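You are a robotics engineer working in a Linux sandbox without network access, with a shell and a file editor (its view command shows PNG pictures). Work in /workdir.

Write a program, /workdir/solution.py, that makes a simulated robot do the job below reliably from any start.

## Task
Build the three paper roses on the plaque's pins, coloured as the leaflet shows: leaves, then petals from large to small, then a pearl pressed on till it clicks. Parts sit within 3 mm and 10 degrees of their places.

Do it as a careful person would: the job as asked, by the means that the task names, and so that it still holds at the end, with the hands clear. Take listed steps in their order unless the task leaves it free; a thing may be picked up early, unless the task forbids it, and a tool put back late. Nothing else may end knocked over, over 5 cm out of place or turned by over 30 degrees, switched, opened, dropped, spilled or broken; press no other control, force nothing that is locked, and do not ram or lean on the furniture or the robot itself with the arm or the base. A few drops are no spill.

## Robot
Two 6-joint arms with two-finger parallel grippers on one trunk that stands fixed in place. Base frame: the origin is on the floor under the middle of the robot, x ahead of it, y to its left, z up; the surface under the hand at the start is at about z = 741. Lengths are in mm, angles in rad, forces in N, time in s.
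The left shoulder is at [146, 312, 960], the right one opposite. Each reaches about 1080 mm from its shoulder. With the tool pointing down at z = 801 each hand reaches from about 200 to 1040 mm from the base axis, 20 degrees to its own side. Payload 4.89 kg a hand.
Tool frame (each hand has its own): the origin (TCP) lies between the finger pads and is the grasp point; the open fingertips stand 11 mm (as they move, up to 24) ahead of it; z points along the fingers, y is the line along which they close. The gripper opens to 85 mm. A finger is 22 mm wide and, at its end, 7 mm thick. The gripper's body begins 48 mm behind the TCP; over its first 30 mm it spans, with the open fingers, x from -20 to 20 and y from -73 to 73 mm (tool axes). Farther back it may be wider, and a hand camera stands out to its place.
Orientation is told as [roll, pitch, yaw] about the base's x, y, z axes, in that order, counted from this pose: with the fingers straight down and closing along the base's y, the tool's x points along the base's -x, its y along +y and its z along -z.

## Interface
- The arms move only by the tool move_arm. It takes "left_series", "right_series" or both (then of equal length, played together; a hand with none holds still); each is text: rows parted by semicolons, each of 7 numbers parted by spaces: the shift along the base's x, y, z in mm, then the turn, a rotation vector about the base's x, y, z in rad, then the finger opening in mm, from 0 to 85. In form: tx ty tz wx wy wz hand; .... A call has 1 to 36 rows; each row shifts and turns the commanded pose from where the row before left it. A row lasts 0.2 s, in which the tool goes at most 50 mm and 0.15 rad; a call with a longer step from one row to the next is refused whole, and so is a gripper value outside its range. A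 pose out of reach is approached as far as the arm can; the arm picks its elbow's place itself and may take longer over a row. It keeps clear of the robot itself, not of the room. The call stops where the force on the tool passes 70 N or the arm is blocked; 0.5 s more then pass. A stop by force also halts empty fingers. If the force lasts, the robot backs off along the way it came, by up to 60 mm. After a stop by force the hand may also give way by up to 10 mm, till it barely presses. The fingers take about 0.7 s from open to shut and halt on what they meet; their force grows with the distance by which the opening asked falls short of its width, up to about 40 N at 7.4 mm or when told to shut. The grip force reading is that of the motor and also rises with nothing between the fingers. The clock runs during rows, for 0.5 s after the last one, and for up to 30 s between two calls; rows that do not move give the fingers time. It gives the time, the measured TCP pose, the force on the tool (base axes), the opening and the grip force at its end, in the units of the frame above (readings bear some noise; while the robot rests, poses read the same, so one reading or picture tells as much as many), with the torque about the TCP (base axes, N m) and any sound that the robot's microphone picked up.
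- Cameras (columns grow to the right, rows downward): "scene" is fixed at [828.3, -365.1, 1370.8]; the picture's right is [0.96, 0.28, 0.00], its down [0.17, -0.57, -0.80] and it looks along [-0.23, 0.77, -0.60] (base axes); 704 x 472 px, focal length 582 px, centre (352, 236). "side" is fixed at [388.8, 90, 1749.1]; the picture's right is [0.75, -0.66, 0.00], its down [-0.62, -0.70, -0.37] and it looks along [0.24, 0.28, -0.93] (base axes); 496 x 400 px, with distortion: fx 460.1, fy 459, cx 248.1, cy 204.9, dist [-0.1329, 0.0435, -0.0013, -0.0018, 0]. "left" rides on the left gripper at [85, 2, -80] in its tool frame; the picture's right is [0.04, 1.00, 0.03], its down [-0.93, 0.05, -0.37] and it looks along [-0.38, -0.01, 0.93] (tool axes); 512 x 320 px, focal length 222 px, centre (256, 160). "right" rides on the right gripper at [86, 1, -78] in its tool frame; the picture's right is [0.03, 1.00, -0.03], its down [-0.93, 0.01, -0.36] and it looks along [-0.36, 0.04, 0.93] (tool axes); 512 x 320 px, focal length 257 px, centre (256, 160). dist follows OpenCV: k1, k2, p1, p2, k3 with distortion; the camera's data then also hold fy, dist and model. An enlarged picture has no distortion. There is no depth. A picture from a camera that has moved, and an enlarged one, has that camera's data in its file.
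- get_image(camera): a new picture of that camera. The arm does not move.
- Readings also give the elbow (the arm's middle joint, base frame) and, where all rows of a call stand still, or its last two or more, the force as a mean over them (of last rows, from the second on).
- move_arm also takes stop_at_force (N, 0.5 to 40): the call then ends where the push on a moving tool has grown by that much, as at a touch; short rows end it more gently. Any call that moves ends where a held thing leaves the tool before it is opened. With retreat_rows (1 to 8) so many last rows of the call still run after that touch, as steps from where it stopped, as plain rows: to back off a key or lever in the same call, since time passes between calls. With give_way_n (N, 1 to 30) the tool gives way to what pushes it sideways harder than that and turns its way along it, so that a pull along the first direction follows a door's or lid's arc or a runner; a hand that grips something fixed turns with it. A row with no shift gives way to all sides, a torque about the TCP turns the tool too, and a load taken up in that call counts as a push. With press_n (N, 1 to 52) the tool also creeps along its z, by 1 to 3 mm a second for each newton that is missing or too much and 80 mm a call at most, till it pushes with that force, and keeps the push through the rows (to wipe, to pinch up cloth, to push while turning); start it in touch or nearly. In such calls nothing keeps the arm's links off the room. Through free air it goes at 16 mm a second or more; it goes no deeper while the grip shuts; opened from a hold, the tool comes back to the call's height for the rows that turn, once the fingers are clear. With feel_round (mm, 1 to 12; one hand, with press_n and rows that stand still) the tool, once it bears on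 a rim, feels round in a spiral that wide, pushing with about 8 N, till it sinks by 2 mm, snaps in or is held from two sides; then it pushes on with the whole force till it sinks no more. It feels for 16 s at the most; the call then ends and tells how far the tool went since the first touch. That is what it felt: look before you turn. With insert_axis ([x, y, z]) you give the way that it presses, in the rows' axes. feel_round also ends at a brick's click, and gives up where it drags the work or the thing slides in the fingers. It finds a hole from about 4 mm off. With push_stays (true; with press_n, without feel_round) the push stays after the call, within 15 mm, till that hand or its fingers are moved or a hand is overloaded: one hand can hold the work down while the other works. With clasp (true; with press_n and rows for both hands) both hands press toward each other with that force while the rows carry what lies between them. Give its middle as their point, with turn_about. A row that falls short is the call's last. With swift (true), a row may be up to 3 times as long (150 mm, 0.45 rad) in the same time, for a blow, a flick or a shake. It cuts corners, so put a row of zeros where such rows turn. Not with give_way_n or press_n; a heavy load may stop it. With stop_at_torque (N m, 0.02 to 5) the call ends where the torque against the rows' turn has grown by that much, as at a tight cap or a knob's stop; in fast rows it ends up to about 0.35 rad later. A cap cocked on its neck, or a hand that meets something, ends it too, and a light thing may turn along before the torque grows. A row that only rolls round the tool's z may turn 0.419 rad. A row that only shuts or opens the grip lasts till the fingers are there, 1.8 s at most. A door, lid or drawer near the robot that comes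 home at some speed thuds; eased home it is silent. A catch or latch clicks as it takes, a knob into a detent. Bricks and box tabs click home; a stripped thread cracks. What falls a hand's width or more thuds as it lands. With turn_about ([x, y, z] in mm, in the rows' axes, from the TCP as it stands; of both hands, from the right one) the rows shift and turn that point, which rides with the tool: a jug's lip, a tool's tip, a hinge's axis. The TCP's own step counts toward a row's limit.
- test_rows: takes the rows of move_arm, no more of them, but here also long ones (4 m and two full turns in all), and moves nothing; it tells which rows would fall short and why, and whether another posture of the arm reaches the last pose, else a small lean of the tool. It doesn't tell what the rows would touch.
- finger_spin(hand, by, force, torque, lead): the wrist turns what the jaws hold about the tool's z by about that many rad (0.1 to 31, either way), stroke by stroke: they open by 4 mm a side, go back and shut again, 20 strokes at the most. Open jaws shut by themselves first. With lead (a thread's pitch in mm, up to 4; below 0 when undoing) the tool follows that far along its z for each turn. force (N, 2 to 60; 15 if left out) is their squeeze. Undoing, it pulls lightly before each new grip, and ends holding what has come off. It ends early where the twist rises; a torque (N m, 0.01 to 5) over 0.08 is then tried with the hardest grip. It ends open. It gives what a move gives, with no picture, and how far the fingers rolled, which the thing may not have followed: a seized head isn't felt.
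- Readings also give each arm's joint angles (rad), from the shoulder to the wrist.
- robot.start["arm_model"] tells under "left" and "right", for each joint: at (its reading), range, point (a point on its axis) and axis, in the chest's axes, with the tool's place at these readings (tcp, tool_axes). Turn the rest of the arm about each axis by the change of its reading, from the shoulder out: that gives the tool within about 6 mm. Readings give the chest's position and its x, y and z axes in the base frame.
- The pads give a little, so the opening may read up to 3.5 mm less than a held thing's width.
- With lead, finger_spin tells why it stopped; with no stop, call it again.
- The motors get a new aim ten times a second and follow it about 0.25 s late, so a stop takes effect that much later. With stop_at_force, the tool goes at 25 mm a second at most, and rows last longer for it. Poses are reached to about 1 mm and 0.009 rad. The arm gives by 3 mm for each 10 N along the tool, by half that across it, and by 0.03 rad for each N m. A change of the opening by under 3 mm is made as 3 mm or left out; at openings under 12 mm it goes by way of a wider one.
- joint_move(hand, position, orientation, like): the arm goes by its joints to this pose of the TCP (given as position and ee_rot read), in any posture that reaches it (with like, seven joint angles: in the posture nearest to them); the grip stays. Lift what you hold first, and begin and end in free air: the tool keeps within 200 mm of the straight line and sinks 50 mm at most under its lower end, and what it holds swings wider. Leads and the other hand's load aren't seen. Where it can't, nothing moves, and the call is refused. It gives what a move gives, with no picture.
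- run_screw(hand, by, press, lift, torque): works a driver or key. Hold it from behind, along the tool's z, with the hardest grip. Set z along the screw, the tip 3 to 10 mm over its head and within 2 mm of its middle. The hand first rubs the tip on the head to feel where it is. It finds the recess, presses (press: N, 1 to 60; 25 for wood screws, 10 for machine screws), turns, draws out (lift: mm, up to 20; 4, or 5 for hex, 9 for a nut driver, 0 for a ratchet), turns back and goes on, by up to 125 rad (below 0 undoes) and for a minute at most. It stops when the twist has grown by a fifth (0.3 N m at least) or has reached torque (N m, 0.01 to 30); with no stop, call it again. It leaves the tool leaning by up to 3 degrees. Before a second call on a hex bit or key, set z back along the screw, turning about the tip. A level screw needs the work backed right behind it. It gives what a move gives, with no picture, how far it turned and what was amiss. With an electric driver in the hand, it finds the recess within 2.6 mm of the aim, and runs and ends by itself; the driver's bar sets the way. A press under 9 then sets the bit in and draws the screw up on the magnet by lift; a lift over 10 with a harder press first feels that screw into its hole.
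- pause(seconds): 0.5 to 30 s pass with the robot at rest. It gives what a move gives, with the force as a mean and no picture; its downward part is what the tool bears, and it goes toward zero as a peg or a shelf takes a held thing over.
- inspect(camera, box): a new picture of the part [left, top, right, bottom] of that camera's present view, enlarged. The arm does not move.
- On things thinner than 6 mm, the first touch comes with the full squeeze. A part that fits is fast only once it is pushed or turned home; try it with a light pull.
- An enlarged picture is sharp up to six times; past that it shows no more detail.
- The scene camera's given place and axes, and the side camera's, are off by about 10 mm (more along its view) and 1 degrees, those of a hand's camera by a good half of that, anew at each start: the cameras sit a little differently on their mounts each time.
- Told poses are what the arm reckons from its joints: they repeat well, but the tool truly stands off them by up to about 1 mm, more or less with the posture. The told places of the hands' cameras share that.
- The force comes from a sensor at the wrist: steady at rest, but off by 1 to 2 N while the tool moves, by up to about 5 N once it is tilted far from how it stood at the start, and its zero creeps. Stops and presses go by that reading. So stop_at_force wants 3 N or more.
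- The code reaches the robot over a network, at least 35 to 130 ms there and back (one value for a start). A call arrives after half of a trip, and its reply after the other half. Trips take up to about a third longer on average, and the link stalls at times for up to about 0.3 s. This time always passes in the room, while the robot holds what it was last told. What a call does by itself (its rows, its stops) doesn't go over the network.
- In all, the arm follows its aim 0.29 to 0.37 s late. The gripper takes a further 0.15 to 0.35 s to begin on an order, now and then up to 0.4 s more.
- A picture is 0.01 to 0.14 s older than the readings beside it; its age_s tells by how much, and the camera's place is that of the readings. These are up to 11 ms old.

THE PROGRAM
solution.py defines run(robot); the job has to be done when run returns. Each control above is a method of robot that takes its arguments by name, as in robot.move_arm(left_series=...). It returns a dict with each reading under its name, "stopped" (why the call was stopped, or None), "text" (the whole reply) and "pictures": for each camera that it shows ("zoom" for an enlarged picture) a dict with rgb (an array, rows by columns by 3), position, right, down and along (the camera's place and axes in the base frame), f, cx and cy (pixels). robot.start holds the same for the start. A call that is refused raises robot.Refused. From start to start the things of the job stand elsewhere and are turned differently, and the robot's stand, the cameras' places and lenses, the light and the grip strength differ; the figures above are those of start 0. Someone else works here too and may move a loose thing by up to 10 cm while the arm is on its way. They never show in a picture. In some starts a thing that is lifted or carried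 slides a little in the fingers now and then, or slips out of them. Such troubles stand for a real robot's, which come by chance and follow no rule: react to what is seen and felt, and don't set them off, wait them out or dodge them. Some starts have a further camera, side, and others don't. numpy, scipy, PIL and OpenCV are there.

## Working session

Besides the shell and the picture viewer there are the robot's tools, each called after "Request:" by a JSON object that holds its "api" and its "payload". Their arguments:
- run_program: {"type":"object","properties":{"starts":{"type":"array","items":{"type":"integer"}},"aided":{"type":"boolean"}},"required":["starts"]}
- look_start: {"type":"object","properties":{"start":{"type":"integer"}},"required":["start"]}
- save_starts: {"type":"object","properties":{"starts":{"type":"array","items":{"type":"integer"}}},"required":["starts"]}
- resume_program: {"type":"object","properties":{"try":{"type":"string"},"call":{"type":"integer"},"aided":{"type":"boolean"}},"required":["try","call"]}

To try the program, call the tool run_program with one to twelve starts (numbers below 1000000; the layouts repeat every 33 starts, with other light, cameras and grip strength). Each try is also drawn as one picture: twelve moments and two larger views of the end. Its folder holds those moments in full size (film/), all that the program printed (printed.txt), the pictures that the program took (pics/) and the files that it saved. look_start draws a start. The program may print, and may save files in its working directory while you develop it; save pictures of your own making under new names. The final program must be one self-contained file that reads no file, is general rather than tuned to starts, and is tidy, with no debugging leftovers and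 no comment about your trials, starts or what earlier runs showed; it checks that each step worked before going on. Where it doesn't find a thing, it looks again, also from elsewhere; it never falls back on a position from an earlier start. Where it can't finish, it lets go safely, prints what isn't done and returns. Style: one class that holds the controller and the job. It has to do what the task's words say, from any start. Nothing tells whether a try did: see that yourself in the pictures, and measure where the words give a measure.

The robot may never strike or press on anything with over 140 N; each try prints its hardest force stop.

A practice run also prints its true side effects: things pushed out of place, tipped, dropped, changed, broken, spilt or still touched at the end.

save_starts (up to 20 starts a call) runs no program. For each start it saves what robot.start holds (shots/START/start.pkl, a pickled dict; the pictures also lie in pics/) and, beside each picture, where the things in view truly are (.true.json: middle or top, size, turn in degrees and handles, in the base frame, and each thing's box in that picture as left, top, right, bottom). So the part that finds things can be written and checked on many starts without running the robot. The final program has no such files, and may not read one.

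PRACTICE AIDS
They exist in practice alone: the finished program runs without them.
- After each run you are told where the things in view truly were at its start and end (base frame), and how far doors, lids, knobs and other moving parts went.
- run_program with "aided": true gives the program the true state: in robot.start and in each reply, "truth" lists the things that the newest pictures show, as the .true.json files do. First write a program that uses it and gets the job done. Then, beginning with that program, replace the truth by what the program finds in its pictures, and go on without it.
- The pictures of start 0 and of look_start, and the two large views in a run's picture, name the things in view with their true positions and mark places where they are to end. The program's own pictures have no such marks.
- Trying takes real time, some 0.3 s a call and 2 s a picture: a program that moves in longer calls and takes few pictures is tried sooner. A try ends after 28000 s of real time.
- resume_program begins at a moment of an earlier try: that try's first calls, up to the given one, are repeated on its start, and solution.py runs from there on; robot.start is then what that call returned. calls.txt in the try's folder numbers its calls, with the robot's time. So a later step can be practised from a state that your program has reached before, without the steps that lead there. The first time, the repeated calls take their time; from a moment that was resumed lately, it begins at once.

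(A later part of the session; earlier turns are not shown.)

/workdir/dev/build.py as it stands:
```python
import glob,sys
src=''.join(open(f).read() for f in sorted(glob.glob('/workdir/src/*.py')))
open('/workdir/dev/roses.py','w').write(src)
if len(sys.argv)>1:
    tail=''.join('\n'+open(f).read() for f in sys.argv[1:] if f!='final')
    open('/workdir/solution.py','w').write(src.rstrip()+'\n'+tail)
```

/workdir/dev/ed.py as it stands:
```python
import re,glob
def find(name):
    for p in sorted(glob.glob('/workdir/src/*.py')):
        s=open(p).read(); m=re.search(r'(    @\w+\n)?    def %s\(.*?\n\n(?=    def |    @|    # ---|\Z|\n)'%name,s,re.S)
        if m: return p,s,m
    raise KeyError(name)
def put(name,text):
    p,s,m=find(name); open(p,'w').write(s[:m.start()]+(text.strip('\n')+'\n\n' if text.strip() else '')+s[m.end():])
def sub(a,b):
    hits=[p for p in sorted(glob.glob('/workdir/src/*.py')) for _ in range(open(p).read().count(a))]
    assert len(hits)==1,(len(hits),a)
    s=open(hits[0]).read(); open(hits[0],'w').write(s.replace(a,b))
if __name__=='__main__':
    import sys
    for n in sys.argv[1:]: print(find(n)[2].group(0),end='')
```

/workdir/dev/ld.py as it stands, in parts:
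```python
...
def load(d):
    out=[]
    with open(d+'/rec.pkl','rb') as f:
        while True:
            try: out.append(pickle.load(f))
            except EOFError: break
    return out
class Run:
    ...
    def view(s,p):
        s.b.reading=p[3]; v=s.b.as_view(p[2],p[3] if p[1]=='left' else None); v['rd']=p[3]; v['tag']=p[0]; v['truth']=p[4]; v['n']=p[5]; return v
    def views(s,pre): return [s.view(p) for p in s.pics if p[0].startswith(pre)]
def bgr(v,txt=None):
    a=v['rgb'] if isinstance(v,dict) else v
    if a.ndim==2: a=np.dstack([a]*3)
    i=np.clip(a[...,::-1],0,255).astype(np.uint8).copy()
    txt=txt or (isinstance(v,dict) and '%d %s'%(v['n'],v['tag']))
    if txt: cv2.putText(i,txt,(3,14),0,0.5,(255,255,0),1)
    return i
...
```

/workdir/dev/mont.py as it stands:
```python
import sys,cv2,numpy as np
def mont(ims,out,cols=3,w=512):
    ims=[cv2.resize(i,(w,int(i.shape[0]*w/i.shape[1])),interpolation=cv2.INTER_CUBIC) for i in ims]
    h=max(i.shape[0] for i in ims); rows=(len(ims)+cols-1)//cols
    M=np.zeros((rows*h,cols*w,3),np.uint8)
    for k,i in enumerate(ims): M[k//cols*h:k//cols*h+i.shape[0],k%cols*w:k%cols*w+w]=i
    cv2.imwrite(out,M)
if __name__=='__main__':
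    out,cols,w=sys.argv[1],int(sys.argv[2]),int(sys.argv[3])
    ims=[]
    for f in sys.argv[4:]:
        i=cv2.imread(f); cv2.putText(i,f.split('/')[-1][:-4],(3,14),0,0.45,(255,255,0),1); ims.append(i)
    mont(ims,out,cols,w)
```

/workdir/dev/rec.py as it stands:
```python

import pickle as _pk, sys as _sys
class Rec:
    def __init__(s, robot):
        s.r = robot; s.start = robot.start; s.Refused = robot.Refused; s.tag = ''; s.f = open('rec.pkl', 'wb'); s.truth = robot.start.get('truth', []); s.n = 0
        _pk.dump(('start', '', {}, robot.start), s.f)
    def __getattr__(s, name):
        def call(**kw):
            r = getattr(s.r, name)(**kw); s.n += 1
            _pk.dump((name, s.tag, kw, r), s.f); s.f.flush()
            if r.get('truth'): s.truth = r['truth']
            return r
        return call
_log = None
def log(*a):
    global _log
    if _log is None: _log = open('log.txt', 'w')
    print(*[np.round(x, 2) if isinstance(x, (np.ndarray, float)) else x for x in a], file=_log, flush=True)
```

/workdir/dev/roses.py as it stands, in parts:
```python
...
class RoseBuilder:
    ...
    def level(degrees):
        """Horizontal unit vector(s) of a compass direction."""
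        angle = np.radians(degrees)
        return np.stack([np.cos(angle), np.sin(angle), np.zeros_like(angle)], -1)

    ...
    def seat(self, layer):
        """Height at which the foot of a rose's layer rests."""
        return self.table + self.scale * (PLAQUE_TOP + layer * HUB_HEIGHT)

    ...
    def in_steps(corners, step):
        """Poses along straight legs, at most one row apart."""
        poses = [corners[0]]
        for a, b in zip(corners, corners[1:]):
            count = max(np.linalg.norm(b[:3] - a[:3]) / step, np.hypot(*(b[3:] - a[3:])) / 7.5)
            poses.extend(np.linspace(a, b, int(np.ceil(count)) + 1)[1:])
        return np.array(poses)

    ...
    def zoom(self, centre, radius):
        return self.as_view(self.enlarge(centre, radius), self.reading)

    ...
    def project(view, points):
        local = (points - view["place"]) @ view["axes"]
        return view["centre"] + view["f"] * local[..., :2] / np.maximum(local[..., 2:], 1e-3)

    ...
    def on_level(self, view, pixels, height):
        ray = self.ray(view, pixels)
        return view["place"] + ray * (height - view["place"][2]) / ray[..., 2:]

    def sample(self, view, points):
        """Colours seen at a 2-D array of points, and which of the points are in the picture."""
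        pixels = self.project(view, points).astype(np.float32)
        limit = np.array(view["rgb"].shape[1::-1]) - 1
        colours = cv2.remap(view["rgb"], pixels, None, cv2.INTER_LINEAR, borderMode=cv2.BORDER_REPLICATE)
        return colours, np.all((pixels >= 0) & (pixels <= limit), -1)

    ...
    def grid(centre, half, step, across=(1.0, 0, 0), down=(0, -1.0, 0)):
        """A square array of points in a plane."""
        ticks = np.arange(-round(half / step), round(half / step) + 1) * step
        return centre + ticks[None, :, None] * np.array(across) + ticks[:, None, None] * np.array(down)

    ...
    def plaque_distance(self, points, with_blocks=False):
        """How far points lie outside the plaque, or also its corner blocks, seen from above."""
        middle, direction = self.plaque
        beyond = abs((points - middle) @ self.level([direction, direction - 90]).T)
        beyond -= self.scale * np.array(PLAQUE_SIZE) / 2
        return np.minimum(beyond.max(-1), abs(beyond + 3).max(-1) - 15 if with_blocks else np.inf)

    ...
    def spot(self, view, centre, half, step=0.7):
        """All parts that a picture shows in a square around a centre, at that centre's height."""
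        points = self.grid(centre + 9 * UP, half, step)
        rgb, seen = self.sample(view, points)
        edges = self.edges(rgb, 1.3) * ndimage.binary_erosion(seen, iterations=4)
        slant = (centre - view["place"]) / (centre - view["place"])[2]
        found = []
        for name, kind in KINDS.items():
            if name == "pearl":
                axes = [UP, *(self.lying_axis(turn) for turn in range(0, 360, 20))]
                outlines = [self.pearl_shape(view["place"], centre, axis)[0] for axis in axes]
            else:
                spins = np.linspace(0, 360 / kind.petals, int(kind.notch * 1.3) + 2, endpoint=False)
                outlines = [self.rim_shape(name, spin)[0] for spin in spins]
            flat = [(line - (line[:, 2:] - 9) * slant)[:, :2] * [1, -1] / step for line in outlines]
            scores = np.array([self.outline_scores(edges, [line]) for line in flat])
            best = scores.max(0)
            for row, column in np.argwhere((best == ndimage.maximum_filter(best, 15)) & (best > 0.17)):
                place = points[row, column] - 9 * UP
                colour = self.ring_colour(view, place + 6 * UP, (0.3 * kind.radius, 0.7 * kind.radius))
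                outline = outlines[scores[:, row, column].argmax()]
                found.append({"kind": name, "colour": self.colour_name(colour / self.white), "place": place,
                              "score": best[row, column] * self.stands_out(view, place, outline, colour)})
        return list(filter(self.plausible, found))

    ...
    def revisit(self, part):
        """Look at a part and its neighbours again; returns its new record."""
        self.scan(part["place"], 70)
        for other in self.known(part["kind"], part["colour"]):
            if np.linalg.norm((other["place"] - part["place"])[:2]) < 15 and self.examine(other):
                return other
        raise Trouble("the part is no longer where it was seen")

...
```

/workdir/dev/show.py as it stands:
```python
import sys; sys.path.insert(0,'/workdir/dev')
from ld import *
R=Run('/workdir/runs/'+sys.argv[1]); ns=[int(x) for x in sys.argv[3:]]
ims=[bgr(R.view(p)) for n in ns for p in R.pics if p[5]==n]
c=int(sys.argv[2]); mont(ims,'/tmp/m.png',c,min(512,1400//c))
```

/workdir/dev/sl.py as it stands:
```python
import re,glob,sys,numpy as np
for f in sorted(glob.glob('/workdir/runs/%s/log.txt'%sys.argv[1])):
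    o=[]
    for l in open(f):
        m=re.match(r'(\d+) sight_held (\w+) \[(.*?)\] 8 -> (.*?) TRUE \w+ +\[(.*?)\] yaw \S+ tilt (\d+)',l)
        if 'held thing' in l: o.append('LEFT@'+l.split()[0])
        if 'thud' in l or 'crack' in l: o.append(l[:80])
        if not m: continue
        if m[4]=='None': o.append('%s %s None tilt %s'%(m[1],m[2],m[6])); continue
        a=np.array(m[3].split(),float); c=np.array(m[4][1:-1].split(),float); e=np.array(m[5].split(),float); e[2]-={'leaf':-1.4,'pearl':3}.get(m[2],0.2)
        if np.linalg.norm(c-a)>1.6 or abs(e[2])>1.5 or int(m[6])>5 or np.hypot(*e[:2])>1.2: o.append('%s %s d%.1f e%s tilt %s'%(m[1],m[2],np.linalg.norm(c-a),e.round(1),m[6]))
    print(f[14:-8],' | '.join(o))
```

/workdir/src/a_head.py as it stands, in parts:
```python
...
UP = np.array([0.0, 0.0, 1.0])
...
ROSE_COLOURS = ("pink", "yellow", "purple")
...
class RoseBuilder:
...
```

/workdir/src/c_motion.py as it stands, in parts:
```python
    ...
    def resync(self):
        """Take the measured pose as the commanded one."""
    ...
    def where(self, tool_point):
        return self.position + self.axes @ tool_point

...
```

Request:
{"api": "run_program", "payload": {"starts": [53,22,32,24,13,14,15,18], "aided": true}}

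```text
start 53: the program ran to its end; ended at 942 s after 629 calls; force stops 0; side effects: none; picture: runs/029_start53/film.png
truly, at the start (base frame, mm): leaf ring middle [760.0, 323.0, 736.0], turned 99.0 degrees; leaf ring middle [628.0, 302.0, 736.0], turned -96.0 degrees; leaf ring middle [889.0, -149.0, 736.0], turned 63.0 degrees; large petal cup middle [509.0, -21.0, 738.0], turned -90.0 degrees; large petal cup middle [785.0, -31.0, 738.0], turned -134.0 degrees; large petal cup middle [509.0, 275.0, 738.0], turned -117.0 degrees; medium petal cup middle [903.0, 86.0, 738.0], turned 107.0 degrees; medium petal cup middle [897.0, 332.0, 738.0], turned 129.0 degrees; medium petal cup middle [861.0, 288.0, 738.0], turned -168.0 degrees; small petal cup middle [867.0, 208.0, 738.0], turned -136.0 degrees; small petal cup middle [682.0, -79.0, 738.0], turned -30.0 degrees; small petal cup middle [623.0, 124.0, 738.0], turned -71.0 degrees; pearl stud middle [856.0, 392.0, 738.0], turned -18.0 degrees; pearl stud middle [1038.0, 264.0, 738.0], turned 58.0 degrees; pearl stud middle [905.0, -33.0, 738.0], turned 64.0 degrees; short shop wall middle [682.0, -178.0, 777.0], turned -86.0 degrees
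truly, at the end (base frame, mm): leaf ring middle [777.0, 233.0, 748.0], turned 113.0 degrees; leaf ring middle [763.0, 160.0, 748.0], turned -100.0 degrees; leaf ring middle [748.0, 87.0, 748.0], turned 118.0 degrees; large petal cup middle [777.0, 233.0, 755.0], turned -100.0 degrees; large petal cup middle [762.0, 160.0, 755.0], turned -102.0 degrees; large petal cup middle [747.0, 88.0, 755.0], turned -103.0 degrees; medium petal cup middle [777.0, 233.0, 761.0], turned 116.0 degrees; medium petal cup middle [763.0, 160.0, 761.0], turned 116.0 degrees; medium petal cup middle [748.0, 87.0, 761.0], turned -174.0 degrees; small petal cup middle [777.0, 233.0, 767.0], turned -94.0 degrees; small petal cup middle [762.0, 160.0, 767.0], turned -16.0 degrees; small petal cup middle [748.0, 87.0, 767.0], turned -106.0 degrees; pearl stud middle [777.0, 233.0, 777.0], turned 74.0 degrees; pearl stud middle [747.0, 87.0, 777.0], turned 94.0 degrees; pearl stud middle [762.0, 160.0, 777.0], turned 44.0 degrees; door plaque middle [753.0, 162.0, 753.0], turned -101.0 degrees
trouble: the part is no longer where it was seen
all three roses are built
spin [-2, 1, 3, 1, -1, -2, 1, 1, -1, 7, -5, -5] tilt 0

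start 22: the program ran to its end; ended at 832 s after 578 calls; force stops 0; side effects: none; picture: runs/029_start22/film.png
truly, at the start (base frame, mm): leaf ring middle [720.0, 518.0, 742.0], turned 71.0 degrees; leaf ring middle [544.0, 546.0, 742.0], turned 175.0 degrees; leaf ring middle [432.0, 463.0, 742.0], turned 75.0 degrees; large petal cup middle [805.0, 238.0, 744.0], turned -161.0 degrees; large petal cup middle [364.0, 190.0, 744.0], turned 29.0 degrees; large petal cup middle [711.0, 270.0, 744.0], turned 179.0 degrees; medium petal cup middle [449.0, 203.0, 744.0], turned 78.0 degrees; medium petal cup middle [665.0, 402.0, 744.0], turned 82.0 degrees; medium petal cup middle [619.0, 242.0, 744.0], turned 88.0 degrees; small petal cup middle [388.0, 610.0, 744.0], turned -113.0 degrees; small petal cup middle [368.0, 370.0, 744.0], turned 5.0 degrees; small petal cup middle [494.0, 361.0, 744.0], turned 126.0 degrees; pearl stud middle [816.0, 389.0, 744.0], turned -93.0 degrees; pearl stud middle [557.0, 210.0, 744.0], turned 93.0 degrees; pearl stud middle [644.0, 482.0, 744.0], turned 96.0 degrees; street lamp middle [586.0, 62.0, 786.0], turned -113.0 degrees
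truly, at the end (base frame, mm): leaf ring middle [594.0, 316.0, 754.0], turned 63.0 degrees; leaf ring middle [574.0, 465.0, 754.0], turned -154.0 degrees; leaf ring middle [584.0, 391.0, 754.0], turned 62.0 degrees; large petal cup middle [575.0, 466.0, 762.0], turned 158.0 degrees; large petal cup middle [584.0, 391.0, 762.0], turned 37.0 degrees; large petal cup middle [594.0, 316.0, 762.0], turned -142.0 degrees; medium petal cup middle [575.0, 466.0, 768.0], turned 135.0 degrees; medium petal cup middle [585.0, 391.0, 768.0], turned 60.0 degrees; medium petal cup middle [594.0, 316.0, 768.0], turned 62.0 degrees; small petal cup middle [575.0, 466.0, 774.0], turned -83.0 degrees; small petal cup middle [585.0, 391.0, 774.0], turned 6.0 degrees; small petal cup middle [594.0, 316.0, 774.0], turned 94.0 degrees; pearl stud middle [594.0, 316.0, 784.0], turned 103.0 degrees; pearl stud middle [584.0, 390.0, 784.0], turned 87.0 degrees; pearl stud middle [575.0, 465.0, 784.0], turned 78.0 degrees; door plaque middle [574.0, 389.0, 760.0], turned -83.0 degrees
trouble: the part is no longer where it was seen
all three roses are built
spin [2, 1, 1, 1, 0, 1, 2, -1, 1, 0, -1, -3] tilt 0

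start 32: the program ran to its end; ended at 896 s after 599 calls; force stops 0; side effects: none; picture: runs/029_start32/film.png
truly, at the start (base frame, mm): leaf ring middle [787.0, 344.0, 743.0], turned 91.0 degrees; leaf ring middle [330.0, 512.0, 743.0], turned 149.0 degrees; leaf ring middle [695.0, 467.0, 743.0], turned -52.0 degrees; large petal cup middle [499.0, 354.0, 744.0], turned -100.0 degrees; large petal cup middle [551.0, 612.0, 744.0], turned -45.0 degrees; large petal cup middle [432.0, 463.0, 744.0], turned -128.0 degrees; medium petal cup middle [702.0, 550.0, 745.0], turned 126.0 degrees; medium petal cup middle [858.0, 333.0, 745.0], turned 19.0 degrees; medium petal cup middle [759.0, 259.0, 745.0], turned 40.0 degrees; small petal cup middle [710.0, 612.0, 745.0], turned -35.0 degrees; small petal cup middle [852.0, 496.0, 745.0], turned -113.0 degrees; small petal cup middle [437.0, 265.0, 745.0], turned -131.0 degrees; pearl stud middle [784.0, 581.0, 745.0], turned 50.0 degrees; pearl stud middle [724.0, 312.0, 745.0], turned 161.0 degrees; pearl stud middle [706.0, 107.0, 745.0], turned 179.0 degrees; shop sign middle [651.0, -1.0, 761.0], turned -87.0 degrees
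truly, at the end (base frame, mm): leaf ring middle [612.0, 368.0, 755.0], turned 139.0 degrees; leaf ring middle [617.0, 293.0, 755.0], turned 138.0 degrees; leaf ring middle [608.0, 444.0, 755.0], turned -85.0 degrees; large petal cup middle [608.0, 444.0, 762.0], turned -87.0 degrees; large petal cup middle [612.0, 368.0, 762.0], turned -28.0 degrees; large petal cup middle [617.0, 293.0, 762.0], turned -148.0 degrees; medium petal cup middle [608.0, 444.0, 769.0], turned 128.0 degrees; medium petal cup middle [612.0, 369.0, 769.0], turned 56.0 degrees; medium petal cup middle [617.0, 293.0, 769.0], turned 59.0 degrees; small petal cup middle [608.0, 444.0, 775.0], turned -5.0 degrees; small petal cup middle [612.0, 369.0, 775.0], turned -81.0 degrees; small petal cup middle [617.0, 293.0, 775.0], turned -82.0 degrees; pearl stud middle [612.0, 368.0, 784.0], turned 70.0 degrees; pearl stud middle [607.0, 444.0, 784.0], turned 80.0 degrees; pearl stud middle [617.0, 293.0, 784.0], turned 95.0 degrees; door plaque middle [602.0, 368.0, 760.0], turned -86.0 degrees
trouble: the part is no longer where it was seen
all three roses are built
spin [9, 8, 1, -1, -2, -2, -2, -2, 1, -9, 5, 4] tilt 0

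start 24: the program ran to its end; ended at 867 s after 575 calls; force stops 0; side effects: none; picture: runs/029_start24/film.png
truly, at the start (base frame, mm): leaf ring middle [515.0, 321.0, 736.0], turned 177.0 degrees; leaf ring middle [785.0, 724.0, 736.0], turned 115.0 degrees; leaf ring middle [390.0, 583.0, 736.0], turned 79.0 degrees; large petal cup middle [699.0, 466.0, 737.0], turned -8.0 degrees; large petal cup middle [452.0, 165.0, 737.0], turned 11.0 degrees; large petal cup middle [598.0, 690.0, 737.0], turned -4.0 degrees; medium petal cup middle [674.0, 315.0, 738.0], turned -63.0 degrees; medium petal cup middle [448.0, 441.0, 738.0], turned 163.0 degrees; medium petal cup middle [719.0, 690.0, 738.0], turned 28.0 degrees; small petal cup middle [714.0, 549.0, 738.0], turned -91.0 degrees; small petal cup middle [783.0, 496.0, 738.0], turned 178.0 degrees; small petal cup middle [751.0, 635.0, 738.0], turned -168.0 degrees; pearl stud middle [829.0, 335.0, 738.0], turned 15.0 degrees; pearl stud middle [746.0, 240.0, 738.0], turned -126.0 degrees; pearl stud middle [445.0, 630.0, 738.0], turned 32.0 degrees; street lamp middle [644.0, 14.0, 781.0], turned -83.0 degrees
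truly, at the end (base frame, mm): leaf ring middle [610.0, 472.0, 748.0], turned -157.0 degrees; leaf ring middle [619.0, 397.0, 748.0], turned 133.0 degrees; leaf ring middle [600.0, 547.0, 748.0], turned 69.0 degrees; large petal cup middle [599.0, 547.0, 755.0], turned -22.0 degrees; large petal cup middle [610.0, 472.0, 755.0], turned 41.0 degrees; large petal cup middle [619.0, 397.0, 755.0], turned -25.0 degrees; medium petal cup middle [599.0, 547.0, 761.0], turned -79.0 degrees; medium petal cup middle [609.0, 472.0, 761.0], turned 134.0 degrees; medium petal cup middle [619.0, 397.0, 761.0], turned 60.0 degrees; small petal cup middle [600.0, 547.0, 768.0], turned -81.0 degrees; small petal cup middle [609.0, 473.0, 768.0], turned -166.0 degrees; small petal cup middle [619.0, 398.0, 768.0], turned -168.0 degrees; pearl stud middle [609.0, 472.0, 777.0], turned 76.0 degrees; pearl stud middle [619.0, 397.0, 777.0], turned 73.0 degrees; pearl stud middle [600.0, 547.0, 777.0], turned 96.0 degrees; door plaque middle [599.0, 471.0, 753.0], turned -83.0 degrees
all three roses are built
spin [-2, 0, 8, 1, 4, -2, 4, 1, -1, 2, 7, 5] tilt 0

start 13: the program ran to its end; ended at 833 s after 581 calls; force stops 0; side effects: none; picture: runs/029_start13/film.png
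truly, at the start (base frame, mm): leaf ring middle [614.0, 613.0, 740.0], turned 58.0 degrees; leaf ring middle [939.0, 284.0, 740.0], turned -127.0 degrees; leaf ring middle [742.0, 189.0, 740.0], turned -103.0 degrees; large petal cup middle [834.0, 367.0, 741.0], turned -134.0 degrees; large petal cup middle [681.0, 118.0, 741.0], turned 105.0 degrees; large petal cup middle [843.0, 457.0, 741.0], turned -166.0 degrees; medium petal cup middle [925.0, 118.0, 741.0], turned -86.0 degrees; medium petal cup middle [609.0, 285.0, 741.0], turned 91.0 degrees; medium petal cup middle [696.0, 574.0, 741.0], turned 55.0 degrees; small petal cup middle [511.0, 334.0, 741.0], turned 53.0 degrees; small petal cup middle [854.0, 601.0, 741.0], turned -116.0 degrees; small petal cup middle [867.0, 192.0, 741.0], turned 179.0 degrees; pearl stud middle [856.0, 531.0, 741.0], turned 49.0 degrees; pearl stud middle [650.0, 441.0, 741.0], turned -48.0 degrees; pearl stud middle [918.0, 402.0, 741.0], turned 73.0 degrees; street lamp middle [689.0, -61.0, 785.0], turned -113.0 degrees
truly, at the end (base frame, mm): leaf ring middle [764.0, 440.0, 751.0], turned 44.0 degrees; leaf ring middle [750.0, 300.0, 751.0], turned -88.0 degrees; leaf ring middle [757.0, 369.0, 751.0], turned -95.0 degrees; large petal cup middle [763.0, 440.0, 758.0], turned -155.0 degrees; large petal cup middle [757.0, 370.0, 758.0], turned 85.0 degrees; large petal cup middle [750.0, 300.0, 758.0], turned 143.0 degrees; medium petal cup middle [764.0, 440.0, 763.0], turned -24.0 degrees; medium petal cup middle [757.0, 370.0, 763.0], turned 121.0 degrees; medium petal cup middle [750.0, 299.0, 763.0], turned 51.0 degrees; small petal cup middle [764.0, 440.0, 769.0], turned 91.0 degrees; small petal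 cup middle [757.0, 370.0, 769.0], turned -91.0 degrees; small petal cup middle [750.0, 300.0, 769.0], turned 173.0 degrees; pearl stud middle [750.0, 300.0, 778.0], turned 69.0 degrees; pearl stud middle [764.0, 440.0, 778.0], turned 99.0 degrees; pearl stud middle [757.0, 370.0, 778.0], turned 70.0 degrees; door plaque middle [748.0, 371.0, 755.0], turned -96.0 degrees
trouble: the part is no longer where it was seen
trouble: the part is no longer where it was seen
all three roses are built
spin [-4, 8, 1, 1, 1, -1, 0, 1, 3, 7, 5, -1] tilt 0

start 14: the program ran to its end; ended at 846 s after 559 calls; force stops 0; side effects: none; picture: runs/029_start14/film.png
truly, at the start (base frame, mm): leaf ring middle [887.0, 535.0, 742.0], turned 165.0 degrees; leaf ring middle [486.0, 214.0, 742.0], turned -62.0 degrees; leaf ring middle [790.0, 92.0, 742.0], turned -5.0 degrees; large petal cup middle [417.0, 392.0, 744.0], turned -121.0 degrees; large petal cup middle [663.0, 494.0, 744.0], turned -134.0 degrees; large petal cup middle [832.0, 292.0, 744.0], turned 16.0 degrees; medium petal cup middle [823.0, 370.0, 744.0], turned -81.0 degrees; medium petal cup middle [720.0, 535.0, 744.0], turned -136.0 degrees; medium petal cup middle [529.0, 330.0, 744.0], turned 91.0 degrees; small petal cup middle [779.0, 476.0, 744.0], turned 70.0 degrees; small petal cup middle [561.0, 419.0, 744.0], turned 53.0 degrees; small petal cup middle [904.0, 243.0, 744.0], turned -113.0 degrees; pearl stud middle [823.0, 176.0, 744.0], turned 172.0 degrees; pearl stud middle [522.0, 92.0, 744.0], turned -61.0 degrees; pearl stud middle [639.0, 142.0, 744.0], turned -75.0 degrees; short shop wall middle [648.0, -37.0, 779.0], turned -91.0 degrees
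truly, at the end (base frame, mm): leaf ring middle [693.0, 400.0, 754.0], turned -159.0 degrees; leaf ring middle [692.0, 329.0, 754.0], turned -90.0 degrees; leaf ring middle [691.0, 258.0, 754.0], turned 50.0 degrees; large petal cup middle [693.0, 401.0, 761.0], turned -90.0 degrees; large petal cup middle [692.0, 329.0, 761.0], turned -150.0 degrees; large petal cup middle [690.0, 258.0, 761.0], turned 29.0 degrees; medium petal cup middle [693.0, 400.0, 766.0], turned -19.0 degrees; medium petal cup middle [692.0, 329.0, 766.0], turned -90.0 degrees; medium petal cup middle [691.0, 258.0, 766.0], turned 124.0 degrees; small petal cup middle [693.0, 400.0, 772.0], turned 87.0 degrees; small petal cup middle [692.0, 329.0, 772.0], turned 95.0 degrees; small petal cup middle [691.0, 258.0, 772.0], turned -95.0 degrees; pearl stud middle [693.0, 400.0, 781.0], turned 34.0 degrees; pearl stud middle [691.0, 258.0, 781.0], turned 70.0 degrees; pearl stud middle [692.0, 329.0, 781.0], turned 75.0 degrees; door plaque middle [683.0, 329.0, 758.0], turned -91.0 degrees
all three roses are built
spin [4, 1, -3, 1, 1, 0, 0, 1, -1, -2, 6, -4] tilt 0

start 15: the program ran to its end; ended at 784 s after 544 calls; force stops 0; side effects: none; picture: runs/029_start15/film.png
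truly, at the start (base frame, mm): leaf ring middle [893.0, 406.0, 753.0], turned -53.0 degrees; leaf ring middle [665.0, 495.0, 753.0], turned 15.0 degrees; leaf ring middle [634.0, 221.0, 753.0], turned 35.0 degrees; large petal cup middle [778.0, 92.0, 754.0], turned 61.0 degrees; large petal cup middle [674.0, 74.0, 754.0], turned -91.0 degrees; large petal cup middle [881.0, 233.0, 754.0], turned 109.0 degrees; medium petal cup middle [599.0, 54.0, 755.0], turned 168.0 degrees; medium petal cup middle [960.0, 203.0, 755.0], turned 92.0 degrees; medium petal cup middle [876.0, 502.0, 755.0], turned 50.0 degrees; small petal cup middle [966.0, 324.0, 755.0], turned -72.0 degrees; small petal cup middle [803.0, 502.0, 755.0], turned 107.0 degrees; small petal cup middle [950.0, 412.0, 755.0], turned -139.0 degrees; pearl stud middle [941.0, 131.0, 755.0], turned 8.0 degrees; pearl stud middle [615.0, 343.0, 755.0], turned 26.0 degrees; pearl stud middle [549.0, 64.0, 755.0], turned 70.0 degrees; short shop wall middle [714.0, -62.0, 796.0], turned -70.0 degrees
truly, at the end (base frame, mm): leaf ring middle [760.0, 341.0, 764.0], turned -18.0 degrees; leaf ring middle [757.0, 197.0, 764.0], turned -19.0 degrees; leaf ring middle [758.0, 269.0, 764.0], turned 53.0 degrees; large petal cup middle [760.0, 341.0, 772.0], turned -94.0 degrees; large petal cup middle [758.0, 269.0, 772.0], turned -32.0 degrees; large petal cup middle [757.0, 197.0, 772.0], turned 88.0 degrees; medium petal cup middle [760.0, 341.0, 778.0], turned 127.0 degrees; medium petal cup middle [758.0, 269.0, 778.0], turned 125.0 degrees; medium petal cup middle [757.0, 196.0, 778.0], turned 53.0 degrees; small petal cup middle [760.0, 341.0, 783.0], turned -165.0 degrees; small petal cup middle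 [758.0, 269.0, 783.0], turned 88.0 degrees; small petal cup middle [757.0, 196.0, 783.0], turned 173.0 degrees; pearl stud middle [758.0, 269.0, 793.0], turned 45.0 degrees; pearl stud middle [759.0, 341.0, 793.0], turned 70.0 degrees; pearl stud middle [757.0, 196.0, 793.0], turned 72.0 degrees; door plaque middle [748.0, 269.0, 769.0], turned -91.0 degrees
all three roses are built
spin [1, 0, 0, -3, -1, -1, 2, 0, 0, 16, -1, -6] tilt 0

start 18: the program ran to its end; ended at 922 s after 610 calls; force stops 0; side effects: none; picture: runs/029_start18/film.png
truly, at the start (base frame, mm): leaf ring middle [826.0, 487.0, 739.0], turned -86.0 degrees; leaf ring middle [905.0, 704.0, 739.0], turned 46.0 degrees; leaf ring middle [926.0, 504.0, 739.0], turned -152.0 degrees; large petal cup middle [541.0, 651.0, 740.0], turned -112.0 degrees; large petal cup middle [815.0, 250.0, 740.0], turned -62.0 degrees; large petal cup middle [804.0, 332.0, 740.0], turned 158.0 degrees; medium petal cup middle [508.0, 411.0, 740.0], turned -103.0 degrees; medium petal cup middle [838.0, 663.0, 740.0], turned 51.0 degrees; medium petal cup middle [913.0, 315.0, 740.0], turned -11.0 degrees; small petal cup middle [476.0, 295.0, 741.0], turned -117.0 degrees; small petal cup middle [760.0, 598.0, 741.0], turned 131.0 degrees; small petal cup middle [674.0, 670.0, 741.0], turned -99.0 degrees; pearl stud middle [712.0, 258.0, 740.0], turned -167.0 degrees; pearl stud middle [548.0, 573.0, 740.0], turned -61.0 degrees; pearl stud middle [886.0, 630.0, 740.0], turned -11.0 degrees; street lamp middle [737.0, 14.0, 782.0], turned -73.0 degrees
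truly, at the end (base frame, mm): leaf ring middle [691.0, 535.0, 750.0], turned -83.0 degrees; leaf ring middle [705.0, 394.0, 750.0], turned 62.0 degrees; leaf ring middle [698.0, 464.0, 750.0], turned -151.0 degrees; large petal cup middle [690.0, 535.0, 757.0], turned -85.0 degrees; large petal cup middle [697.0, 465.0, 757.0], turned -24.0 degrees; large petal cup middle [705.0, 394.0, 757.0], turned -145.0 degrees; medium petal cup middle [691.0, 535.0, 763.0], turned -80.0 degrees; medium petal cup middle [698.0, 464.0, 763.0], turned -11.0 degrees; medium petal cup middle [704.0, 394.0, 763.0], turned -13.0 degrees; small petal cup middle [691.0, 535.0, 769.0], turned -80.0 degrees; small petal cup middle [698.0, 465.0, 769.0], turned -173.0 degrees; small petal cup middle [705.0, 394.0, 769.0], turned -91.0 degrees; pearl stud middle [698.0, 465.0, 777.0], turned -130.0 degrees; pearl stud middle [691.0, 535.0, 777.0], turned 90.0 degrees; pearl stud middle [705.0, 394.0, 777.0], turned 91.0 degrees; door plaque middle [688.0, 464.0, 755.0], turned -84.0 degrees
trouble: the part is no longer where it was seen
trouble: the part is no longer where it was seen
all three roses are built
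spin [1, 2, 5, -1, 0, -1, 4, 1, -1, 4, 1, -7] tilt 0
```

```bash
cd /workdir && python3 dev/sl.py '029*'; grep -h "survey ->" runs/02[6-9]*/log.txt | sed 's/.*\[//' | sort | uniq -c; grep -B3 TROUBLE runs/029_start1[38]/log.txt | grep -v add_layer | cut -c14-170; cat > dev/chk.py <<'E'
import sys; sys.path.insert(0,'/workdir/dev')
from ld import *
ims=[]
for d in sorted(glob.glob('/workdir/runs/'+sys.argv[1])):
    R=Run(d); b=R.b; b.__dict__.update(pickle.load(open(d+'/state.pkl','rb'))); foot,ac,up,w=b.leaflet
    v=R.views('survey')[-1]; a=b.sample(v,b.grid(foot+w*(0.36*ac+0.16*up),55,0.34,ac,-up))[0][90:230,:320]
    m,dr=b.plaque; c=b.sample(R.view(R.pics[-1]),b.grid(m+15*UP,130,0.8,b.level(dr+180),b.level(dr+90)))[0][90:230,:320]
    ims.append(bgr(np.vstack([a,c]),d.split('start')[1]))
mont(ims,'/tmp/m.png',4,320)
E
python3 dev/chk.py '029*'
```

```text
029_start13 
029_start14 480 pearl d0.7 e[1.1 0.5 0.1] tilt 0
029_start15 
029_start18 191 large d0.2 e[-0.2  1.3  0.1] tilt 0
029_start22 112 leaf d0.4 e[0.2 1.2 1. ] tilt 0 | 139 leaf d0.6 e[0.6 1.1 1.1] tilt 0 | 162 leaf d0.1 e[1.2 1.1 0.3] tilt 0 | 196 large d0.2 e[0.4 1.2 0.7] tilt 0 | 243 large d0.5 e[1.  1.6 0.7] tilt 0 | 265 medium d0.4 e[-0.3  1.7  0.9] tilt 1 | 287 medium d0.2 e[-0.2  1.5  0.7] tilt 0 | 309 medium d0.5 e[1.  1.9 0.3] tilt 0 | 331 small d0.8 e[0.1 1.4 1. ] tilt 0 | 354 small d0.4 e[0.5 1.7 1.1] tilt 0 | 377 small d0.3 e[0.2 1.3 0.8] tilt 0 | 427 pearl d0.3 e[0.  1.6 1. ] tilt 0 | 557 pearl d0.3 e[0.4 1.3 0.7] tilt 0
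029_start24 
029_start32 
029_start53 
     23 'pink', 'yellow', 'purple'])
t13/log.txt-162 examine {large pink [834.4 367.8 735.6] 46.00} -> True TRUE large [-0.4 -0.8 -0.6] yaw -134.0 tilt 0 | 89 78
t13/log.txt-162 choose_grip {large pink [834.4 367.8 735.6] 46.00} G48/10 arr arr -> [828.2 366.0 760.8 16.0 35.0] 
t13/log.txt-164 examine {large pink [834.4 367.8 735.6] 46.00} -> False TRUE large [17.6 -69.8 -0.6] yaw -136.0 tilt 0 | 4 2
t13/log.txt:164 pick TROUBLE the part is no longer where it was seen

t13/log.txt-513 press_pearl 1 -> None 
t13/log.txt-===== 513 2 pearl
t13/log.txt-515 scan [742.4 445.3 735.6] 70 -> None 1

t18/log.txt-88 examine {leaf green [826.2 486.3 733.9] 56.00} -> True TRUE leaf  [-0.2 0.7 -0.9] yaw -86.0 tilt 0 | 79 84
t18/log.txt-88 choose_grip {leaf green [826.2 486.3 733.9] 56.00} G13/4 arr arr -> [824.2 480.8 762.3 69.5 40.0] 
t18/log.txt-90 examine {leaf green [826.2 486.3 733.9] 56.00} -> False TRUE leaf  [33.8 52.7 -0.9] yaw -88.0 tilt 0 | 5 2
t18/log.txt:90 pick TROUBLE the part is no longer where it was seen

t18/log.txt-===== 384 0 pearl
t18/log.txt-386 scan [549.5 570.8 733.9] 70 -> None 3
t18/log.txt-387 examine {pearl white [548.8 573.0 733.9] 118.00} -> True TRUE pearl [-0.8 0.0 0.1] yaw -61.0 tilt 88 | 25 71 72
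t18/log.txt:387 choose_grip TROUBLE no room for the hand

t18/log.txt-474 set_fingers 23.80 -> 24.10 24.1 0.2N
t18/log.txt-475 put_down [564.6 397.8 759.5 90.0 -38.5] -> None 
t18/log.txt-477 scan [563.9 374.7 733.9] 70 -> None 2

t18/log.txt-===== 532 2 pearl
t18/log.txt-534 scan [886.9 627.4 733.9] 70 -> None 1
t18/log.txt-535 examine {pearl white [886.4 628.7 733.9] 168.00} -> True TRUE pearl [-0.4 1.3 0.1] yaw -11.0 tilt 88 | 31 72 76
t18/log.txt:535 choose_grip TROUBLE no room for the hand
```

View /tmp/m.png

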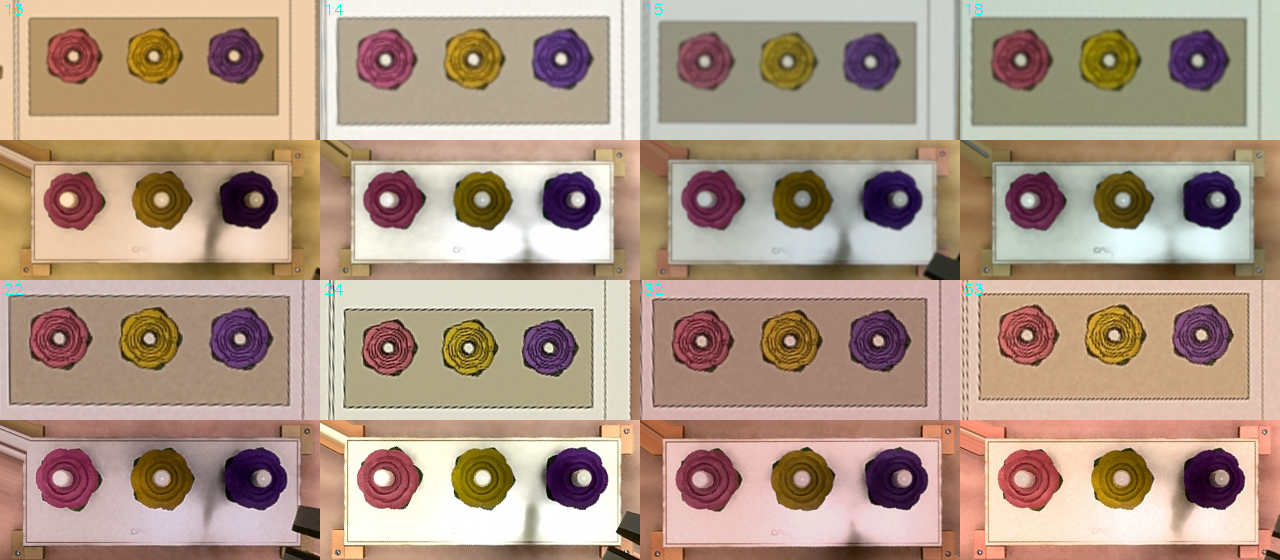

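```bash
cd /workdir && awk '$1>=445 && $1<=500 && $1!="====="' runs/029_start18/log.txt | cut -c1-170; python3 dev/show.py 029_start18 3 477 480 481 482 483 484
```

```text
445 seat_error 0 4 60.04 -> 1.04 TRUE small [-0.1 0.9 -5.0] yaw -80.0 tilt 0 | 11 22 24 24 23 29 75 78 60 18 13
445 add_layer 0 -> None 
446 set_fingers 0 -> 0.00 0.0 23.6N
447 settle [691.1 534.1 799.7] 1.00 -> None err [0.2 0.3 -0.4]
448 lower 782.59 -> True err 4.51
453    !!  ['heard: snap'] [-1.5, -0.4, 13.9] 0.0
454 press_pearl 0 -> None 
456 scan [712.3 256.8 733.9] 70 -> None 2
457 examine {pearl white [712.4 256.8 733.9] 12.00} -> True TRUE pearl [-0.4 1.2 0.1] yaw -167.0 tilt 88 | 28 59 62
457 choose_grip {pearl white [712.4 256.8 733.9] 12.00} G13/12 arr arr -> [724.4 259.3 758.1 192.0 48.0] 
459 examine {pearl white [712.5 257.1 733.9] 14.00} -> True TRUE pearl [-0.5 0.9 0.1] yaw -167.0 tilt 88 | 25 50 56
460 set_fingers 24.28 -> 25.90 25.9 0.0N
461 settle [712.5 257.1 753.9] 0.80 -> None err [0.6 0.3 -0.3]
462 lower 736.37 -> False err -0.08
464 settle [712.5 257.1 736.4] 0.45 -> None err [-0.4 -0.1 -0.1]
465 lower 729.87 3 0.50 -> True err 4.03
467 set_fingers 7.68 -> 11.80 11.8 18.7N
469 pick {pearl white [712.5 257.1 733.9] 14.00} G13/12 [724.4 259.3 758.1 192.0 48.0] -> None 11.8 18.8N
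471 lower 740.87 -> False err 0.61
472 lower 729.87 3 0.50 -> True err 4.41
474 set_fingers 23.80 -> 24.10 24.1 0.2N
475 put_down [564.6 397.8 759.5 90.0 -38.5] -> None 
477 scan [563.9 374.7 733.9] 70 -> None 2
477 add_layer TROUBLE the part is no longer where it was seen
478 set_fingers 28.10 -> 28.10 28.1 0.1N
480 scan [543.2 310.7 1004.2] -> None 2
482 scan [561.4 390.5 733.9] 70 -> None 2
483 examine {pearl white [560.9 390.5 733.9] 94.00} -> True TRUE pearl [0.1 0.5 0.1] yaw 13.0 tilt 87 | 26 58 64
483 choose_grip {pearl white [560.9 390.5 733.9] 94.00} G13/12 arr arr -> [560.0 404.4 757.3 274.0 52.0] 
485 examine {pearl white [561.2 391.0 733.9] 94.00} -> True TRUE pearl [-0.2 -0.0 0.1] yaw 13.0 tilt 87 | 28 44 50
486 set_fingers 24.28 -> 24.80 24.8 0.2N
487 settle [561.2 391.0 753.9] 0.80 -> None err [0.1 0.0 0.1]
488 lower 736.37 -> False err -0.35
488 settle [561.2 391.0 736.4] 0.45 -> None err [-0.0 0.1 -0.4]
489 lower 729.87 3 0.50 -> True err 4.15
491 set_fingers 7.68 -> 11.80 11.8 18.4N
493 pick {pearl white [561.2 391.0 733.9] 94.00} G13/12 [560.0 404.4 757.3 274.0 52.0] -> None 11.8 18.6N
495 lower 740.87 -> False err -0.09
496 lower 729.87 3 0.50 -> True err 4.41
498 set_fingers 23.80 -> 24.10 24.1 0.0N
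499 put_down [582.5 437.4 759.9 70.0 -34.5] -> None 
```

View /tmp/m.png

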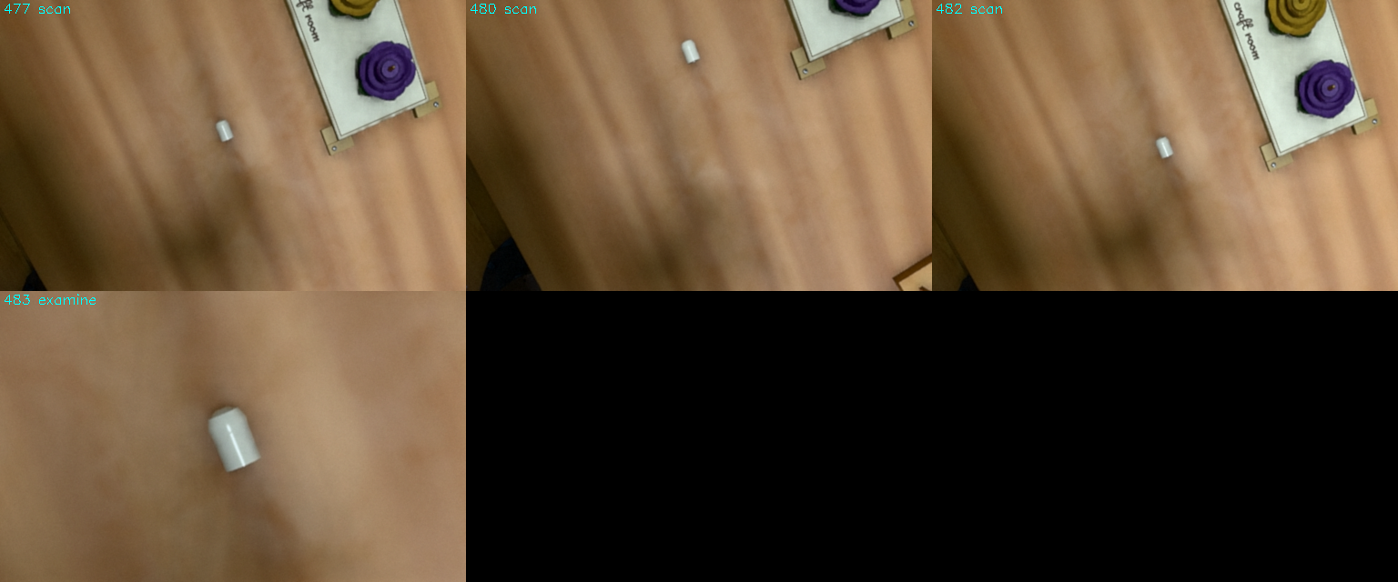

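```bash
cd /workdir && cat > /tmp/e.py <<'E'
import sys; sys.path.insert(0,'/workdir/dev')
from ed import *
sub("return list(filter(self.plausible, found))","return [part for part in found if self.plausible(part, view)]")
put('plausible','''
    def plausible(self, part, view):
        """Whether a find can be a loose part: not one on a pin, and not a picture on the leaflet."""
        colours = {"leaf": ["green"], "pearl": ["white"]}.get(part["kind"], ROSE_COLOURS)
        point = np.r_[part["place"] + 9 * UP, 1]
        seats = np.array([[*pin[:2], self.seat(layer)]
                          for pin, count in zip(self.pins, self.built) for layer in range(count + 1)])
        on_pins = self.on_level(view, self.project(view, seats), part["place"][2])
        return (part["score"] > (0.22 if part["kind"] == "pearl" else 0.1) and part["colour"] in colours
                and all((faces @ point).max() > -6 for faces in self.solids)
                and np.linalg.norm(on_pins - part["place"], axis=1).min() > 9)
''')
sub('''np.linalg.norm((other["place"] - part["place"])[:2]) < 15 and''','''np.linalg.norm((other["place"] - part["place"])[:2]) < 25 and''')
E
python3 /tmp/e.py; cat > dev/x_drop.py <<'E'

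_rng = np.random.default_rng(); _drops = [0]; DROP_P = 0.06; DROP_MAX = 99
_f2 = RoseBuilder.follow
def _fd(self, corners, step=45.0, rest=0, **k):
    if self.held and _drops[0] < DROP_MAX and _rng.random() < DROP_P * (3 if np.linalg.norm((corners[-1] - self.pose)[:3]) > 60 else 1):
        _drops[0] += 1
        poses = list(self.in_steps([self.pose, *corners], min(step, 10))); n = _rng.integers(1, len(poses) + 1)
        _f2(self, poses[:n], step, 1, **k)
        o = self.opening; self.opening = self.reading['left_opening'] + 6; _f2(self, [self.pose], rest=1)
        self.opening = o; _f2(self, [self.pose], rest=2)
        self.zoom(self.where(self.held['foot']) - 20 * UP, 50); self.resync()
        p = self.where(self.held['foot']); kind = self.held['part']['kind']
        T = [t for t in self.robot.truth if t['name'].startswith(kind)]
        t = min(T, key=lambda t: np.linalg.norm(t['centre'] - p)) if T else None
        log(self.robot.n, 'DROP', kind, 'from pin %.0f h %.0f' % (np.linalg.norm((self.pins - p)[:, :2], axis=1).min(), p[2] - self.table),
            t and 'now pin %.0f plaque %.0f h %.0f tilt %s' % (np.linalg.norm((self.pins - t['centre'])[:, :2], axis=1).min(), self.plaque_distance(np.array(t['centre'])), t['centre'][2] - self.table, t['tilt']))
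        return 'the held thing left the tool'
    return _f2(self, corners, step, rest, **k)
RoseBuilder.follow = _fd
E
python3 dev/build.py dev/rec.py dev/trace.py dev/x_drop.py; python3 -c "import solution"
```

```text
(no output)
```

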